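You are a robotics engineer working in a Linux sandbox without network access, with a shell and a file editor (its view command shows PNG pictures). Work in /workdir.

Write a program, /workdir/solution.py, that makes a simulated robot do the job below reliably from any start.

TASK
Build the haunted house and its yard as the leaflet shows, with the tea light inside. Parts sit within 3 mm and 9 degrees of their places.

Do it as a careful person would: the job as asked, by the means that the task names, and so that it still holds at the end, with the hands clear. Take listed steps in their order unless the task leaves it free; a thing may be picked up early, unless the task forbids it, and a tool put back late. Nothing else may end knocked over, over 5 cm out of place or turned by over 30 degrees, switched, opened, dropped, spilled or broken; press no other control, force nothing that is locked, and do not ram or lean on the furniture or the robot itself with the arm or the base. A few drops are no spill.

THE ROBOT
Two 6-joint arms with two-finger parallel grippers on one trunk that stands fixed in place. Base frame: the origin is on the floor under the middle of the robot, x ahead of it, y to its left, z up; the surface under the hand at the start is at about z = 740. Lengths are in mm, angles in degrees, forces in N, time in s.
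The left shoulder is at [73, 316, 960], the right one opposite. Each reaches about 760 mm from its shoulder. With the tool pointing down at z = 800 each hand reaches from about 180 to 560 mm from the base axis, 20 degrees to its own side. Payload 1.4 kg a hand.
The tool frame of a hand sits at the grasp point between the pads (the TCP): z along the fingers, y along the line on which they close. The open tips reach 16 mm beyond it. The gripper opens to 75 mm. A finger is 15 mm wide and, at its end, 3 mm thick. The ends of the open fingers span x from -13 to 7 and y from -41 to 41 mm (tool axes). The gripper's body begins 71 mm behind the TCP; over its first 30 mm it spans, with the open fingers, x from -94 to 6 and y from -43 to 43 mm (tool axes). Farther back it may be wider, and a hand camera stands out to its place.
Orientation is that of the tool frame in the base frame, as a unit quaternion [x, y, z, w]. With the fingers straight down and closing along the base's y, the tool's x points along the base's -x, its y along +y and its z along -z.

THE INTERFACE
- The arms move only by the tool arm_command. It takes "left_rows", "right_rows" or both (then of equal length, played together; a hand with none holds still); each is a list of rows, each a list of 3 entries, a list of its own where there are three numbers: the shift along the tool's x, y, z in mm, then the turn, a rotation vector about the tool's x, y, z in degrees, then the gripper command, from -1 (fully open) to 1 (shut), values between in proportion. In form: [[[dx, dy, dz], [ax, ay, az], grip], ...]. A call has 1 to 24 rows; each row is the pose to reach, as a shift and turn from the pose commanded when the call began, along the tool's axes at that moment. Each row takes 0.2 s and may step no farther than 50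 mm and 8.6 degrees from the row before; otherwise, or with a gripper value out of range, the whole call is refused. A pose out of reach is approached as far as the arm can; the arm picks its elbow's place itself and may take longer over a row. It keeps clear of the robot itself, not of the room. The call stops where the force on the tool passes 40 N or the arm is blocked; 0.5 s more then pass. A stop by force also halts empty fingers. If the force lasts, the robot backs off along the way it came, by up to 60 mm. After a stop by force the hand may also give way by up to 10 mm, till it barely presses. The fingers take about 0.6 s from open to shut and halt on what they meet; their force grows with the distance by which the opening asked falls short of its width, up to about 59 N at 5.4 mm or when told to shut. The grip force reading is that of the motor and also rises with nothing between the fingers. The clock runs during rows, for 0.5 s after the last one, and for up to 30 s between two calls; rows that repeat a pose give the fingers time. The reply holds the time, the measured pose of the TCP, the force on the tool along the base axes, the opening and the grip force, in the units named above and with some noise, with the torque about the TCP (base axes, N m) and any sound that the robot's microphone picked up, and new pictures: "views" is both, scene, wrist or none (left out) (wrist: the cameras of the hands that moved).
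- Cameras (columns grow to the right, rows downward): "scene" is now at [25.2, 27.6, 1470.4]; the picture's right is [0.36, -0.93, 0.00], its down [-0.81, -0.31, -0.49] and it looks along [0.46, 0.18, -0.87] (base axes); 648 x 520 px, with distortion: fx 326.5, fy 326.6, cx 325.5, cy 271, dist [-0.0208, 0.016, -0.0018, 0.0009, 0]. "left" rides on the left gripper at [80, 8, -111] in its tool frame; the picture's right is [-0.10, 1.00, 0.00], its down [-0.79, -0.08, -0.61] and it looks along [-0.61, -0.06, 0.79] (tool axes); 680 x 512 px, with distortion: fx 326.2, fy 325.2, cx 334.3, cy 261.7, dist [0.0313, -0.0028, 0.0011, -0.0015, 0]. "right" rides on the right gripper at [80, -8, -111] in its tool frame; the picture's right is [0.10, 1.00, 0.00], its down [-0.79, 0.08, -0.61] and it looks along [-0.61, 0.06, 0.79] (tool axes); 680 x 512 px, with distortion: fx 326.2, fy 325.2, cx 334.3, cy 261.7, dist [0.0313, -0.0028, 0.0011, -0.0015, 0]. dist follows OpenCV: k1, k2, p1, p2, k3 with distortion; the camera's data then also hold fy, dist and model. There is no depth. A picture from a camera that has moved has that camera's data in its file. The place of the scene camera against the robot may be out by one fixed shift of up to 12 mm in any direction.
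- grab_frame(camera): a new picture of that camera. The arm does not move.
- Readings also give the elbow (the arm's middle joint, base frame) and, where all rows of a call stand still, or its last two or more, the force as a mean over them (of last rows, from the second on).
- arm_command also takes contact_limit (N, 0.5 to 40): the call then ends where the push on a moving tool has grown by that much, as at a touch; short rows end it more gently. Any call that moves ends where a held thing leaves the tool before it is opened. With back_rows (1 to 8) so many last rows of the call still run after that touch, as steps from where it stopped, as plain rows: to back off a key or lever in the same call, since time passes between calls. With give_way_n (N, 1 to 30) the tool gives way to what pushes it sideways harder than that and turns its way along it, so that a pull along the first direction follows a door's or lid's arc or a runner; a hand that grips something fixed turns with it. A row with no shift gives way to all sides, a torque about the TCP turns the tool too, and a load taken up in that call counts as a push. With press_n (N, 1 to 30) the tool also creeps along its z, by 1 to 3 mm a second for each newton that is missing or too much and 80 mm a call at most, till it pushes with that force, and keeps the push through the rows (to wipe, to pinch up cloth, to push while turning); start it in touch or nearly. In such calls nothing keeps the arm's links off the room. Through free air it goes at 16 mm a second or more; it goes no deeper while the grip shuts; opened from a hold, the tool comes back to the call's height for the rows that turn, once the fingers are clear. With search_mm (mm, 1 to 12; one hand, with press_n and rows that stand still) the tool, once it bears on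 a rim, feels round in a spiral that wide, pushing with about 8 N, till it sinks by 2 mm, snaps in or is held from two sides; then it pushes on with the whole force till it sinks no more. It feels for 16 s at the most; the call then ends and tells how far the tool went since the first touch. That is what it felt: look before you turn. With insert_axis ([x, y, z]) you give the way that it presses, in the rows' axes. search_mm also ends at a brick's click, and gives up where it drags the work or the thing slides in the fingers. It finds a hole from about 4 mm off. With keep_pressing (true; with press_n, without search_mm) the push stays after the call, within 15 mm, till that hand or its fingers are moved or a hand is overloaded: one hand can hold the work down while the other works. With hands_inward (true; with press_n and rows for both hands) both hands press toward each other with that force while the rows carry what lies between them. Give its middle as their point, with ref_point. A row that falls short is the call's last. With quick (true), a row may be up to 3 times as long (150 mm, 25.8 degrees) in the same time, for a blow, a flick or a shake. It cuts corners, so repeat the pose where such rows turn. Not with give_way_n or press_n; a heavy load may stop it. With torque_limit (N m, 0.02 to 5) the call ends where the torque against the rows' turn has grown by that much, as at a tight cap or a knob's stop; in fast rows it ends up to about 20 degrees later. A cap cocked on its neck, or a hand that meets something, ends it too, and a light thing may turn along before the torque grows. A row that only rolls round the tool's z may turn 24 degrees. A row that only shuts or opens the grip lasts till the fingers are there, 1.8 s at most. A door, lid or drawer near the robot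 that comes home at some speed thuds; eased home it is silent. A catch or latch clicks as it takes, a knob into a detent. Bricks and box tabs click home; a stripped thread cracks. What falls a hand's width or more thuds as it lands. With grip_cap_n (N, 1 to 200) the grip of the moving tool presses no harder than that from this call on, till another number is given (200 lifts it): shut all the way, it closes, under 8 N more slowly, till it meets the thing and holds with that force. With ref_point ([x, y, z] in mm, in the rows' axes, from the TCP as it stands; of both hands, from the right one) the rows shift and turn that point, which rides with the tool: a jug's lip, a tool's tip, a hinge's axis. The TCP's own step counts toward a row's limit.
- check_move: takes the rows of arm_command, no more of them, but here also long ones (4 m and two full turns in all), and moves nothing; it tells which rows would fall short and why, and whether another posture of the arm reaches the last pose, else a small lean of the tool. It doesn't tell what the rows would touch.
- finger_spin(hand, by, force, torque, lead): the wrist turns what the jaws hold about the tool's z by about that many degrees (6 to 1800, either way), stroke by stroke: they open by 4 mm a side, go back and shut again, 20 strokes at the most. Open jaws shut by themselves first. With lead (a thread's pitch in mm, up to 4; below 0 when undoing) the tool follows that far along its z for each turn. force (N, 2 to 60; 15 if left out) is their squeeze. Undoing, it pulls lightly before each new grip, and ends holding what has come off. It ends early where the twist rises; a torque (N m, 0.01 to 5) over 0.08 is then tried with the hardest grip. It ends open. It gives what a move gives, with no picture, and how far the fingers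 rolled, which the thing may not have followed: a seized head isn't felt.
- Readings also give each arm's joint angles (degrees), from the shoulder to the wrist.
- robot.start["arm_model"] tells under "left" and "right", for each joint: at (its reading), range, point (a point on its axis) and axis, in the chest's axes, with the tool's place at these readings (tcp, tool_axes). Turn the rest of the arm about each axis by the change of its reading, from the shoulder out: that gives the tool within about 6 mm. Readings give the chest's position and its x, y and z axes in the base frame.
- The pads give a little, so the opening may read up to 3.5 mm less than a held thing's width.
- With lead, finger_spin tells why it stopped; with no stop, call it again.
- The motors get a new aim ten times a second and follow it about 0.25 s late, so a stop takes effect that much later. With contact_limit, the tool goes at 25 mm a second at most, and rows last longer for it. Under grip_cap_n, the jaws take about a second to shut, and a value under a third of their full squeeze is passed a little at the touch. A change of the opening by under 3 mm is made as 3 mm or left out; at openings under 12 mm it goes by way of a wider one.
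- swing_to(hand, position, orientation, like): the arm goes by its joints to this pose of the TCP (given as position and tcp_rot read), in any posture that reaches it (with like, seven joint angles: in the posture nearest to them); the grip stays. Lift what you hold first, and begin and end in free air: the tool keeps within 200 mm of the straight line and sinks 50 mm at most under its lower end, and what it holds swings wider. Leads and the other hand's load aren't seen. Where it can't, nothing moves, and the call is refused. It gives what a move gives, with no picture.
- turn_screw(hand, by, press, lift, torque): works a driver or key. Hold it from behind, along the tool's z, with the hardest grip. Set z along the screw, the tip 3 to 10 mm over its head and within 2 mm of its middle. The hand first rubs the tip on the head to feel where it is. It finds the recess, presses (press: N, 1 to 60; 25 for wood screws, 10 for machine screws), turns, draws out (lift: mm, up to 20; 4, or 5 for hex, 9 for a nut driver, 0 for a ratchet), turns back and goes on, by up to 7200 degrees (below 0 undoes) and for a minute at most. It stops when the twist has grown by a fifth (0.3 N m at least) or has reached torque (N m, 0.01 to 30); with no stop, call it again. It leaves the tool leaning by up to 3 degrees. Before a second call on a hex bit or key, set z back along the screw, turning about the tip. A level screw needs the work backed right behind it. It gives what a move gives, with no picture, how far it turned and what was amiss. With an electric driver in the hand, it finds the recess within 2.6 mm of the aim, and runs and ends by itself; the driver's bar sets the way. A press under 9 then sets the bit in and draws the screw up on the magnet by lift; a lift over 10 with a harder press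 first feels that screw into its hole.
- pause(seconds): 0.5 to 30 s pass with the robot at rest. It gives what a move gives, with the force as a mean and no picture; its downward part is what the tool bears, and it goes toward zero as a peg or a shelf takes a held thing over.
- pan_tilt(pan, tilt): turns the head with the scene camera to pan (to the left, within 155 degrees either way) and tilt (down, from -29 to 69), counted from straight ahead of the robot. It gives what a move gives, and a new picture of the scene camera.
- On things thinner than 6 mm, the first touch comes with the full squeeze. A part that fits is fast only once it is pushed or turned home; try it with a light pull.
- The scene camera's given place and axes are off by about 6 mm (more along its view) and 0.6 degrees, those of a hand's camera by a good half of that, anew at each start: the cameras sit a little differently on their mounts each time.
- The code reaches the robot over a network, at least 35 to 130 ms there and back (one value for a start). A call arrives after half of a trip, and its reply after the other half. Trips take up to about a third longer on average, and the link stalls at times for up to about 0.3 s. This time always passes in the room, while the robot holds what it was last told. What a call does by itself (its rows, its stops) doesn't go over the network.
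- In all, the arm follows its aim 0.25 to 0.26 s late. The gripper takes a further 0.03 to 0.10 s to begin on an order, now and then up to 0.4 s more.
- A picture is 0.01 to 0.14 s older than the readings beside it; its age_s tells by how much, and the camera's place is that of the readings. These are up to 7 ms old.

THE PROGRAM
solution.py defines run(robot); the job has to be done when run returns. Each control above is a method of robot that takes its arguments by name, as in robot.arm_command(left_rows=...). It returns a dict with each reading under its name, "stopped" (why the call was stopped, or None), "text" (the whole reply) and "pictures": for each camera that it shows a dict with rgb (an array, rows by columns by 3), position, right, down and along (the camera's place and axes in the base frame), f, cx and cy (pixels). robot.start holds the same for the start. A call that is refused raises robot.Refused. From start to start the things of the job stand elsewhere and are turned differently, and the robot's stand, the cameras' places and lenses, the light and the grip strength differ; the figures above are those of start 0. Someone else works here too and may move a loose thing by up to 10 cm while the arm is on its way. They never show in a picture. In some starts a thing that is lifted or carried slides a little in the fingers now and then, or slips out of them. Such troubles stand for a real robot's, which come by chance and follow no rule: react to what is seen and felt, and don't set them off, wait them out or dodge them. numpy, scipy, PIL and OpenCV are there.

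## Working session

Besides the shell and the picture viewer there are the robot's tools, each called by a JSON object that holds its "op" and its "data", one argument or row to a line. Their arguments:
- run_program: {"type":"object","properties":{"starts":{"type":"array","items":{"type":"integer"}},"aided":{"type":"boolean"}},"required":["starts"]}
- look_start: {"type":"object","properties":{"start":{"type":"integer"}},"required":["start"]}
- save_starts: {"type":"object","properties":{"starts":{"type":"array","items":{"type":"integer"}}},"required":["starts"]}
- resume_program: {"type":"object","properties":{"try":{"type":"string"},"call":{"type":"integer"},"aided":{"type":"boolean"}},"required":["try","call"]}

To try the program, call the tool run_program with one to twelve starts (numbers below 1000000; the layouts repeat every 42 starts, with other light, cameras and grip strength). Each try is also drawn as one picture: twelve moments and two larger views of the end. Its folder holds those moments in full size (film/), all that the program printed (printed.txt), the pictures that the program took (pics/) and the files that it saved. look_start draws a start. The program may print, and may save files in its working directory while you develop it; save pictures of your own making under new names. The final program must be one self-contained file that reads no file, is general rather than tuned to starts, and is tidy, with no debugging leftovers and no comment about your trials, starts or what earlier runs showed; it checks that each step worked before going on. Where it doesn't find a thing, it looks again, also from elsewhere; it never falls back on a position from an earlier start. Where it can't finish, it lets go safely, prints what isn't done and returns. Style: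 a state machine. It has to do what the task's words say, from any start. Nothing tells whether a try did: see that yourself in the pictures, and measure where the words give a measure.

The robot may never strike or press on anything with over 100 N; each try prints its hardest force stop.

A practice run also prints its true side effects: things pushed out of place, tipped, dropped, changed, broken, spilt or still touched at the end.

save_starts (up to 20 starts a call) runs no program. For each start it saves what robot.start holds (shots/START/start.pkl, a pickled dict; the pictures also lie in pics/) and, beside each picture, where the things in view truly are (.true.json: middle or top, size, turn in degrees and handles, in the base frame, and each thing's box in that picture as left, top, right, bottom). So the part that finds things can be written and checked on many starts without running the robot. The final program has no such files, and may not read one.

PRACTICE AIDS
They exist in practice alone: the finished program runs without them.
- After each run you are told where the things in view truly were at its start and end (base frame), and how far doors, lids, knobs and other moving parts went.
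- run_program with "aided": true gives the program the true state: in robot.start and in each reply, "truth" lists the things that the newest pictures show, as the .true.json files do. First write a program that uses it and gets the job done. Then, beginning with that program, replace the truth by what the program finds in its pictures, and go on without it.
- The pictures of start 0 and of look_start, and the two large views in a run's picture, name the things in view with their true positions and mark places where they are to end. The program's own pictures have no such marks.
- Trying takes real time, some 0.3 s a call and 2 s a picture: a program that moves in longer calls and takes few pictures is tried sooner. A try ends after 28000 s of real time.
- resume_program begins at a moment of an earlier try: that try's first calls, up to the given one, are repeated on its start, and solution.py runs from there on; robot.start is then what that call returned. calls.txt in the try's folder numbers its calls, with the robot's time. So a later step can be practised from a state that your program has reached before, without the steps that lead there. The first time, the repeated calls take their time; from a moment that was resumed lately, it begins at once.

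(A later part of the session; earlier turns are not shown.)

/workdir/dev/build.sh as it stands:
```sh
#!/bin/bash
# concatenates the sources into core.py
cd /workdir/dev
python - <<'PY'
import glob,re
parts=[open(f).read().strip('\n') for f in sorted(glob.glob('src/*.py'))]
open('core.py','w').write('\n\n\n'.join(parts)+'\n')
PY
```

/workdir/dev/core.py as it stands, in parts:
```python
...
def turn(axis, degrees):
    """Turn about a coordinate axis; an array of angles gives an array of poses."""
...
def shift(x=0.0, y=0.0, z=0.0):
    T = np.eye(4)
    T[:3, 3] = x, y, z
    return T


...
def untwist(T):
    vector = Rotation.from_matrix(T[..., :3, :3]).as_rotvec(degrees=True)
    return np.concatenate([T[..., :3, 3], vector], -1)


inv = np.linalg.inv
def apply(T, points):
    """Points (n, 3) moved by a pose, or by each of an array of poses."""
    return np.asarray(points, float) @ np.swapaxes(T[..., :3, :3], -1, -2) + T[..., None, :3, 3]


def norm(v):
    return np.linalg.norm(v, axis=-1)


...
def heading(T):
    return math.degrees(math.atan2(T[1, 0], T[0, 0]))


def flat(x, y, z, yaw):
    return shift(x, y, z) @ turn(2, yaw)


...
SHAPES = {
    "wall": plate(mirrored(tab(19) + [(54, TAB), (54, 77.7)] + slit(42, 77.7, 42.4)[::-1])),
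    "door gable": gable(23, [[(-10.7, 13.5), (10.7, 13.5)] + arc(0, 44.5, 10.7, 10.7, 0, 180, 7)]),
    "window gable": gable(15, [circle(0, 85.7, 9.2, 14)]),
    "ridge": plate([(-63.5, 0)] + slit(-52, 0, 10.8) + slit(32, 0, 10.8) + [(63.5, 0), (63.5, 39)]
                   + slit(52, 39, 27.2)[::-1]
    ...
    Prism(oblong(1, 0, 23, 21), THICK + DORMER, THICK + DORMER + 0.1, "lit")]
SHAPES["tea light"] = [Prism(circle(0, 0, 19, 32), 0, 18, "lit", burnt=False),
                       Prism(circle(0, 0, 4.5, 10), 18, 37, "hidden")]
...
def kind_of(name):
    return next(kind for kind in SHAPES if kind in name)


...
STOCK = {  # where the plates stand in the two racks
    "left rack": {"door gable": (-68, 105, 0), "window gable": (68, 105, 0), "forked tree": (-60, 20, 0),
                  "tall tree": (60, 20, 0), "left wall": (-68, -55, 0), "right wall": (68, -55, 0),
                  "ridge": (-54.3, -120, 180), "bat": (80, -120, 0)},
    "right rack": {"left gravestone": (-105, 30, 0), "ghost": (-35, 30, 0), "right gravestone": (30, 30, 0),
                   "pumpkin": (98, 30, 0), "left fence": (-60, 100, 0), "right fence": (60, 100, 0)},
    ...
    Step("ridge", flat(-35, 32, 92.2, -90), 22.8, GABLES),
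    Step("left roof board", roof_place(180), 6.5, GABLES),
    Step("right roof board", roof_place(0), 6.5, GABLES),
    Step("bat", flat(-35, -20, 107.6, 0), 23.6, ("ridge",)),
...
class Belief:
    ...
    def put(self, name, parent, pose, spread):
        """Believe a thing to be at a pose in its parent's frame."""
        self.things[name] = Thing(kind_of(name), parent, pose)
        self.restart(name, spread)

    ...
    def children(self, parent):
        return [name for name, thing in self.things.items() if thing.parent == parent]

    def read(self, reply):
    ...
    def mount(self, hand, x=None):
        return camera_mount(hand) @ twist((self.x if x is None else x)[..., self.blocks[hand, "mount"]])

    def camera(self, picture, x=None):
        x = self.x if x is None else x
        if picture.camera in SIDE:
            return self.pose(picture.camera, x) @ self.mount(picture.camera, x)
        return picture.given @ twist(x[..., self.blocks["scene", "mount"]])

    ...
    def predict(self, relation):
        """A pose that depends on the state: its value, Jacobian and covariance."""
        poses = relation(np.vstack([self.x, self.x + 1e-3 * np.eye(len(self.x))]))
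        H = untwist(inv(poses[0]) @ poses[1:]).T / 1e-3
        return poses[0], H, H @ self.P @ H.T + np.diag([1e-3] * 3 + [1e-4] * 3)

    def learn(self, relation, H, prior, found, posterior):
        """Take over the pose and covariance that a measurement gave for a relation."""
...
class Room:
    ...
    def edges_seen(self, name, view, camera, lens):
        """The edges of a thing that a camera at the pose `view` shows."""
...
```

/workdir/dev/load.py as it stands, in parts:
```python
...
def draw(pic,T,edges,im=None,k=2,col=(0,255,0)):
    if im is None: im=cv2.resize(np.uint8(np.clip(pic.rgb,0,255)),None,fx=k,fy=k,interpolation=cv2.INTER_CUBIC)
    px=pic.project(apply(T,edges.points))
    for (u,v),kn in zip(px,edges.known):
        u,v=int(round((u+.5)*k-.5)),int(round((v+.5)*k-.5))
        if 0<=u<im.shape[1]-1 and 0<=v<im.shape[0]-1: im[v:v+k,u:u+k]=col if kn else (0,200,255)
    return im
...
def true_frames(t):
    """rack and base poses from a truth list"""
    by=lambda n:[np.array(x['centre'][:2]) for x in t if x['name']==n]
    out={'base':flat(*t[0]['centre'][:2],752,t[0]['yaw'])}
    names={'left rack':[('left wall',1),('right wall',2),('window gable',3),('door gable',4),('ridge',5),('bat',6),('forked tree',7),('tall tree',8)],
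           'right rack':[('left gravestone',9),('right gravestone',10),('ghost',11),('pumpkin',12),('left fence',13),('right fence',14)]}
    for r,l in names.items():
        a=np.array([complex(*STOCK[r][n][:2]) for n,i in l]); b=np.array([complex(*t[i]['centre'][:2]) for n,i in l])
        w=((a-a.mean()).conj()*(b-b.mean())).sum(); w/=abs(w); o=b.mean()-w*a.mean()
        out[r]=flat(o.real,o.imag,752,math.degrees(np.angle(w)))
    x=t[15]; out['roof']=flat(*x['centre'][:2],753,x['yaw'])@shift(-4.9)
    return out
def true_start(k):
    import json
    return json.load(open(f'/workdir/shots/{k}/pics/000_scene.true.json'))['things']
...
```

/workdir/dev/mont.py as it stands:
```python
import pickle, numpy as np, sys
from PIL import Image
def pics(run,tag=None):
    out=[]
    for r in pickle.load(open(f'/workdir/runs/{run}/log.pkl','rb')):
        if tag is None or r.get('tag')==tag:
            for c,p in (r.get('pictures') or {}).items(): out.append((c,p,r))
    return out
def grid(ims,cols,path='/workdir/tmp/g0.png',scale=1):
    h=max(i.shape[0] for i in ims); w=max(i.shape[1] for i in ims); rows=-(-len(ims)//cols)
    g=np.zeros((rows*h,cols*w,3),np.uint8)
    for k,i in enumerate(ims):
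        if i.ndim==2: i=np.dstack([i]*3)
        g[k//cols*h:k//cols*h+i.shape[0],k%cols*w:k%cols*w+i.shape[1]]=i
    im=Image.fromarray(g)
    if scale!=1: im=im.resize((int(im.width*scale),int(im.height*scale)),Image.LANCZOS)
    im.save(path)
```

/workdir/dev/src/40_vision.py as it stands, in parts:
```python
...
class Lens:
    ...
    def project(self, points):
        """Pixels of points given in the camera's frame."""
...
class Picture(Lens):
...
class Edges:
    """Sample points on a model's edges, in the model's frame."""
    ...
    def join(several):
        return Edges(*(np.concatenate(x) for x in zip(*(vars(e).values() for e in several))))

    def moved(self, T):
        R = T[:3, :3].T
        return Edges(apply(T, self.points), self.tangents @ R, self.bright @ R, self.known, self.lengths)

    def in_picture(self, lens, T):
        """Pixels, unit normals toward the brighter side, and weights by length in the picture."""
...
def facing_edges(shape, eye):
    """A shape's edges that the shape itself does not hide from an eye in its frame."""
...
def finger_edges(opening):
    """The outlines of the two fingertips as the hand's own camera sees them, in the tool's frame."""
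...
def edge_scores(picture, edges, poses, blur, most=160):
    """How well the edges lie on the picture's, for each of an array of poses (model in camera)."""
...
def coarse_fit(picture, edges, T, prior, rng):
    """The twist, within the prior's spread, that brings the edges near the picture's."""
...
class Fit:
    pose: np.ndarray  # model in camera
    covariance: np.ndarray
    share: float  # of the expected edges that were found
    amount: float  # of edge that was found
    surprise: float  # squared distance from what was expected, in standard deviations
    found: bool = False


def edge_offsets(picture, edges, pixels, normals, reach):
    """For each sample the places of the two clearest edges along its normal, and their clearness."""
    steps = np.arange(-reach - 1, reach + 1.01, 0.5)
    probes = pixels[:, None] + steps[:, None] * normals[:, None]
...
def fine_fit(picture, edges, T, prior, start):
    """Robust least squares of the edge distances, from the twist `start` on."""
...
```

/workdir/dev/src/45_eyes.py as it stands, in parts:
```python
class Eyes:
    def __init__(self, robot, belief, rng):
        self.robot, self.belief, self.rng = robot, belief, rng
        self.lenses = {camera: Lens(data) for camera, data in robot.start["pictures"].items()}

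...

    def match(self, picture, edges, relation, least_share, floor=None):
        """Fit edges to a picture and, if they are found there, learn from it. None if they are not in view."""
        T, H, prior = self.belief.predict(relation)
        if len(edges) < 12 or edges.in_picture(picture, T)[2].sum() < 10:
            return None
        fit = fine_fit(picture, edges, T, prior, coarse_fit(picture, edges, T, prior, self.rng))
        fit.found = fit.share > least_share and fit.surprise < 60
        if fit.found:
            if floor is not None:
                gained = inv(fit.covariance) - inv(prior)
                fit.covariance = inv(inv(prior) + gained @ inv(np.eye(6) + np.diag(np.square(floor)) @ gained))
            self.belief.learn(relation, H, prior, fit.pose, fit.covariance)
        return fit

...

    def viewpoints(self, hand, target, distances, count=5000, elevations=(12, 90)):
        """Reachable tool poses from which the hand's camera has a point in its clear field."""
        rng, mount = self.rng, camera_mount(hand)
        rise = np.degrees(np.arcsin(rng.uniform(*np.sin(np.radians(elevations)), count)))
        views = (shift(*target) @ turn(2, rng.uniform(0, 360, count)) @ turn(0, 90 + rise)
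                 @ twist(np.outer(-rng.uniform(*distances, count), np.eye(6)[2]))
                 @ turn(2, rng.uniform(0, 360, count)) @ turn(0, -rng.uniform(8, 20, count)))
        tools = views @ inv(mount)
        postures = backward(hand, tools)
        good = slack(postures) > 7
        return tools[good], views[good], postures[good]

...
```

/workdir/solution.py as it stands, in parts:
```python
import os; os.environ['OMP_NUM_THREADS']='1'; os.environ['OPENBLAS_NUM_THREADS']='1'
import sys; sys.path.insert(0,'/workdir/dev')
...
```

View /workdir/tmp/g0.png

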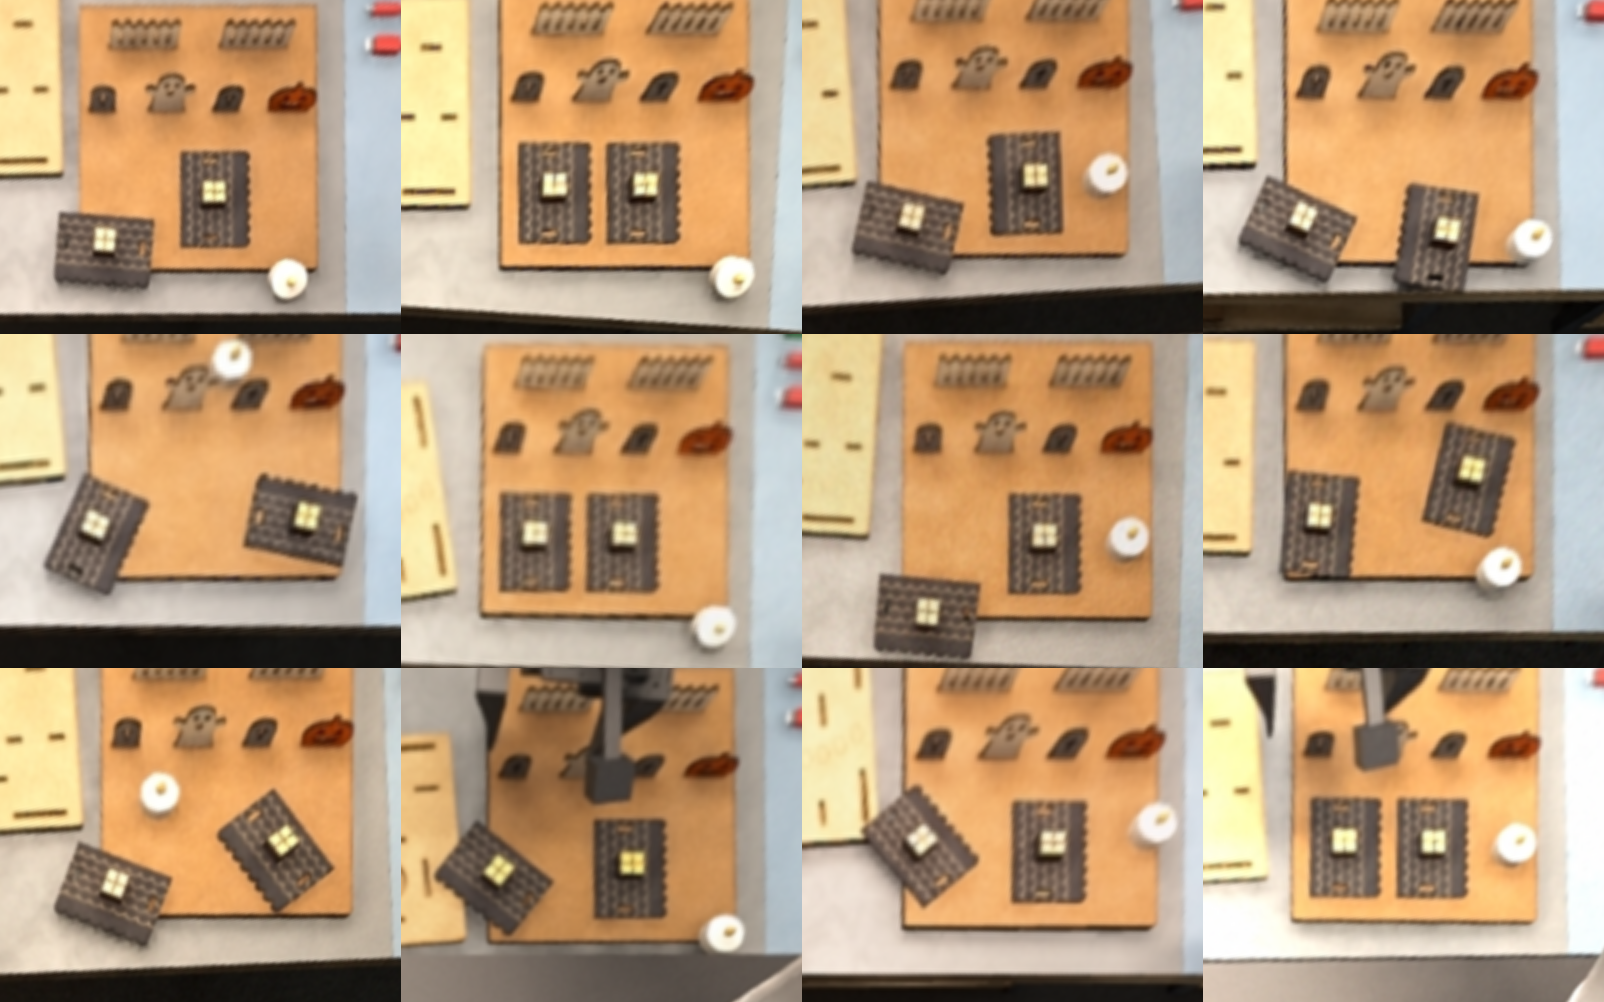

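```bash
cd /workdir/dev; python - <<'E'
import re
s=open('src/45_eyes.py').read()
old=s[s.index('    def match('):s.index('    def viewpoints(')]
new='''    def match(self, picture, edges, relation, least_share, floor=None, learn=True):
        """Fit edges to a picture and, if they are found there, learn from it. None if they are not in view."""
        T, H, prior = self.belief.predict(relation)
        if len(edges) < 12 or edges.in_picture(picture, T)[2].sum() < 8:
            return None
        fit = fine_fit(picture, edges, T, prior, coarse_fit(picture, edges, T, prior, self.rng))
        fit.found = fit.share > least_share and fit.surprise < 60
        if fit.found and learn:
            if floor is not None:
                gained = inv(fit.covariance) - inv(prior)
                fit.covariance = inv(inv(prior) + gained @ inv(np.eye(6) + np.diag(np.square(floor)) @ gained))
            self.belief.learn(relation, H, prior, fit.pose, fit.covariance)
        return fit

    def fingers(self, picture):
        hand = picture.camera
        return self.match(picture, finger_edges(self.belief.arms[hand].opening),
                          lambda x: inv(self.belief.mount(hand, x)), 0.5)

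    def thing(self, picture, name, with_children=False, least_share=0.5, learn=True):
        belief, room = self.belief, Room(self.belief)
        view = belief.camera(picture)
        names = [name] + (belief.children(name) if with_children else [])
        edges = Edges.join([room.edges_seen(part, view, picture.camera, picture).moved(
            inv(room.poses[name]) @ room.poses[part]) for part in names])
        return self.match(picture, edges, lambda x: inv(belief.camera(picture, x)) @ belief.pose(name, x),
                          least_share, [0.4] * 3 + [0.15] * 3 if len(names) > 1 else None, learn)

    def likely_poses(self, picture, name, area, level, yaws, count, apart):
        """The upright poses within an area that fit a picture best, judged coarsely."""
        belief = self.belief
        view, middle = belief.camera(picture), np.mean(area, 0)
        parts = [(name, np.eye(4))] + [(child, belief.local(child)) for child in belief.children(name)]
        blur = 8 if kind_of(name) in ("base", "rack") else 4
        step = 0.65 * blur * norm(view[:3, 3] - (*middle, level)) / picture.focal[0]
        spots = np.array([shift(x, y, level) for x in np.arange(area[0][0], area[1][0], step)
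                          for y in np.arange(area[0][1], area[1][1], step)])
        poses, scores = [], []
        for yaw in yaws:
            eye = inv(flat(*middle, level, yaw)) @ view
            edges = Edges.join([facing_edges(SHAPES[kind_of(part)], (inv(local) @ eye)[:3, 3]).moved(local)
                                for part, local in parts])
            poses.append(spots @ turn(2, yaw))
            scores.append(edge_scores(picture, edges, inv(view) @ poses[-1], blur, 20 * blur))
        poses, scores, best = np.concatenate(poses), np.concatenate(scores), []
        for _ in range(count):
            best.append(poses[scores.argmax()])
            scores[norm(poses[:, :2, 3] - best[-1][:2, 3]) < apart] = -9
        return best

    def choose(self, picture, name, poses, spread, least_share=0.5):
        """Put a thing at the one of several poses where it fits the picture best; tells whether one fits."""
        rated = []
        for pose in poses:
            self.belief.put(name, None, pose, spread)
            fit = self.thing(picture, name, True, least_share, learn=False)
            if fit and fit.found:
                rated.append((fit.share * min(fit.amount, 30), self.belief.camera(picture) @ fit.pose, pose))
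        if rated:
            _, seen, pose = max(rated, key=lambda entry: entry[0])
            self.belief.put(name, None, flat(*seen[:2, 3], pose[2, 3], heading(seen)), spread)
        return bool(rated) and bool(self.thing(picture, name, True, least_share - 0.1))

'''
open('src/45_eyes.py','w').write(s.replace(old,new))
s=open('src/40_vision.py').read()
s=s.replace('''    found: bool = False

''','''    found: bool = False

    def __bool__(self):
        return bool(self.found)

''')
open('src/40_vision.py','w').write(s)
s=open('src/45_eyes.py').read().replace("if fit and fit.found:","if fit:")
open('src/45_eyes.py','w').write(s)
E
./build.sh
cat > t_scene.py <<'E'
import os; os.environ['OMP_NUM_THREADS']='1'; os.environ['OPENBLAS_NUM_THREADS']='1'
from load import *
cv2.setNumThreads(1)
class R: pass
AREA=((220,-480),(680,560)); TOP=752
ims=[]
for k in map(int,sys.argv[1:]):
    r=R(); r.start=pickle.load(open(f'/workdir/shots/{k}/start.pkl','rb')); B=Belief(); B.read(r.start); E=Eyes(r,B,np.random.default_rng(0))
    p=Picture('scene',r.start['pictures']['scene']); F=true_frames(true_start(k)); t0=time.time(); out=[]; im=None
    for n in ('base','left rack','right rack','left roof board','right roof board','tea light'):
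        B.put(n,None,shift(z=-500),[0]*6)
        for c,(x,y,w) in STOCK.get(n,{}).items(): B.put(c,n,flat(x,y,-8,w),[.5,.2,.2,.5,.2,.2])
        if n=='base':
            P=E.likely_poses(p,n,((260,-200),(660,300)),TOP,range(0,360,8),2,60); P=[T@turn(2,a) for T in P for a in (0,90,180,270)]; sp=[8,8,.1,.05,.05,4]
        elif 'rack' in n:
            P=E.likely_poses(p,n,((260,100),(660,560)) if n[0]=='l' else ((260,-480),(660,0)),TOP,range(-114,-65,6),3,40); sp=[8,8,.1,.05,.05,4]
        elif 'roof' in n:
            P=E.likely_poses(p,n,((200,-480),(600,100)),TOP,range(0,180,12),4,40); P=[T@a for T in P for a in (np.eye(4),flat(9,0,0,180)) if n[0]=='l' or norm((T-B.pose('left roof board'))[:2,3])>50]; sp=[5,5,3,4,4,7]
        else:
            P=E.likely_poses(p,n,((200,-520),(660,100)),TOP-4,[0],6,25); sp=[4,4,5,6,6,0]
        ok=E.choose(p,n,P,sp); f=E.thing(p,n,True,learn=False)
        s=f'{n[:1]}{n.split()[-1][:2] if "roof" not in n else "ro"} {"ok" if ok else "NO"} {f.share if f is not None else 0:.2f}'
        if n in F: s+=' '+str(untwist(inv(F[n])@B.pose(n))[[0,1,5]].round().astype(int))
        out.append(s)
        if ok: im=draw(p,inv(B.camera(p))@B.pose(n),Room(B).edges_seen(n,B.camera(p),'scene',p),im,2)
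    print(k,' | '.join(out),f'{time.time()-t0:.1f}s')
    c=(p.project(apply(inv(p.given),[F['base'][:3,3]+(-40,-60,0)]))[0]*2).astype(int)
    if im is not None: ims.append(im[max(c[1]-190,0):c[1]+190,max(c[0]-260,0):c[0]+270])
grid(ims[:12],3)
E
python t_scene.py 0 3 5 9 14 16 18 19 22 30 33 36
```

```text
0 bba ok 0.88 [-8  8  0] | lra ok 0.85 [-8  7  0] | rra ok 0.73 [-6  7  0] | lro ok 0.83 | rro ok 0.81 | tli ok 0.82 7.6s
3 bba ok 0.93 [14 -3  0] | lra ok 0.88 [14 -5  0] | rra ok 0.90 [16 -2  0] | lro ok 0.85 | rro ok 0.83 | tli ok 0.84 6.8s
5 bba ok 0.88 [ -3 -12   0] | lra ok 0.78 [-13  -1   0] | rra ok 0.83 [-12   0   1] | lro ok 0.89 | rro ok 0.81 | tli ok 1.00 5.5s
9 bba ok 0.95 [-9 10  0] | lra ok 0.85 [-9  6  0] | rra ok 0.82 [-7  9  0] | lro ok 0.82 | rro ok 0.80 | tli ok 1.00 5.6s
14 bba ok 0.92 [-2  5  0] | lra ok 0.87 [-2  4  0] | rra ok 0.81 [0 5 0] | lro ok 0.83 | rro ok 0.70 | tli ok 0.99 7.1s
16 bba ok 0.93 [ 4 20  1] | lra ok 0.85 [ 2 16  0] | rra ok 0.83 [ 4 19  0] | lro ok 0.87 | rro ok 0.83 | tli ok 1.00 5.6s
18 bba ok 0.87 [-8  3 -1] | lra ok 0.82 [-4 -6 -1] | rra ok 0.85 [ -2 -12  -1] | lro ok 0.85 | rro ok 0.86 | tli ok 0.84 6.1s
19 bba ok 0.82 [ 1 -4  1] | lra ok 0.79 [ 0 -8  1] | rra ok 0.70 [ 1 -4  1] | lro ok 0.86 | rro ok 0.84 | tli ok 1.00 6.0s
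22 bba ok 0.85 [ 15 -15   0] | lra ok 0.81 [ 14 -15   0] | rra ok 0.73 [ 16 -19   0] | lro ok 0.83 | rro ok 0.74 | tli ok 1.00 7.3s
30 bba ok 0.94 [ 9  4 -1] | lra ok 0.84 [9 4 0] | rra ok 0.86 [11  0  0] | lro ok 0.83 | rro ok 0.79 | tli ok 1.00 6.8s
33 bba ok 0.95 [-4 21  0] | lra ok 0.85 [-3 20  0] | rra ok 0.83 [-2 21  0] | lro ok 0.81 | rro ok 0.81 | tli ok 0.87 7.5s
36 bba ok 0.95 [16 13  0] | lra ok 0.84 [14 12  0] | rra ok 0.77 [16 13  0] | lro ok 0.80 | rro ok 0.77 | tli ok 1.00 8.9s
```

View /workdir/tmp/g0.png

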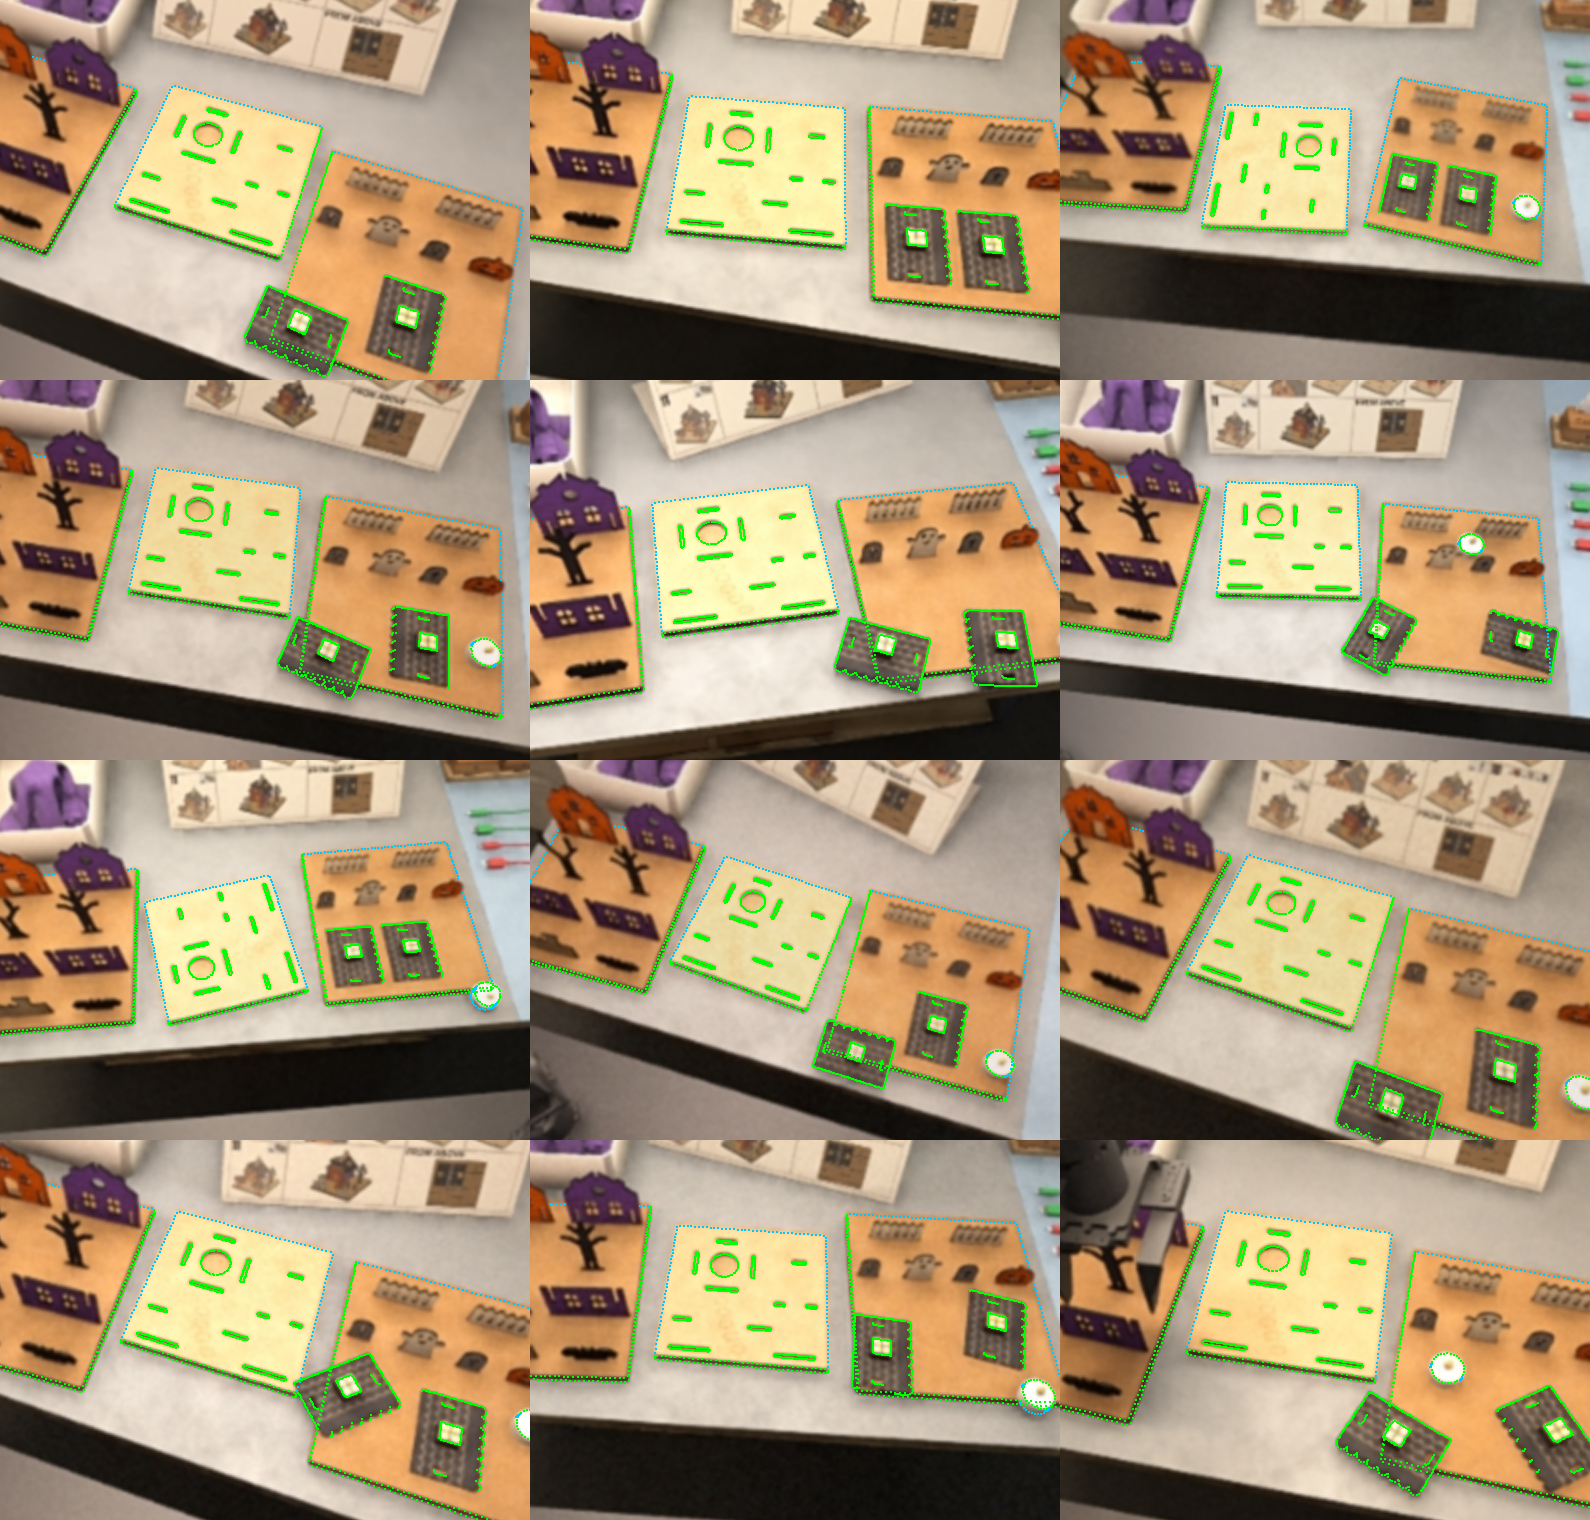

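```bash
cd /workdir/dev; python t_scene.py 1 2 4 6 7 8 10 11 12 13 15 17 20 21 23 24 25 26 27 28 29 31 32 34 35 37 38 39 40 41 > ../tmp/scene.txt 2>&1 &
cd /workdir; python - <<'E'
import pickle
d=pickle.load(open('/workdir/shots/0/start.pkl','rb'))
print([k for k in d]); print(d['head pan, tilt'] if 'head pan, tilt' in d else None)
import glob
print([tuple(pickle.load(open(f'/workdir/shots/{k}/start.pkl','rb')).get('head pan, tilt')) for k in range(0,42,3)])
E
cat runs/015_start48/printed.txt | tail -5; grep -h -o "stopped: .*" runs/*/printed.txt | sort | uniq -c | sort -rn | head
```

```text
['stopped', 'text', 't', 'left_position', 'left_tcp_rot', 'left_contact_force', 'left_moment', 'left_grip_width', 'left_gripper_force', 'left_joint angles', 'left_elbow', 'right_position', 'right_tcp_rot', 'right_contact_force', 'right_moment', 'right_grip_width', 'right_gripper_force', 'right_joint angles', 'right_elbow', 'chest position', 'chest axes', 'head pan, tilt', 'pictures', 'arm_model']
[21.2, 60.6]
[(21.2, 60.6), (9.8, 55.8), (10.5, 62.7), (10.6, 64.4), (2.2, 51.4), (9.6, 63.6), (-5.4, 65.3), (20.8, 62.5), (13.6, 58.8), (8.5, 62.1), (18.9, 56.5), (3.7, 51.1), (11.2, 57.8), (-2.9, 52.7)]
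    A.travel(h,tool(shift(z=12)),35); p=E.take(h); E.thing(p,'base'); E.thing(p,name)
    ~~~~~~~~^^^^^^^^^^^^^^^^^^^^^^^^
  File "/workdir/dev/core.py", line 1110, in travel
    raise Trouble("out of reach")
core.Trouble: out of reach
```

```bash
cd /workdir/dev; cat ../tmp/scene.txt
```

```text
(no output)
```

```bash
ps aux | grep t_scene | head -3; cat /workdir/tmp/scene.txt
```

```text
agent     3759  0.0  0.0   4320  2668 ?        S    13:09   0:00 grep t_scene
```

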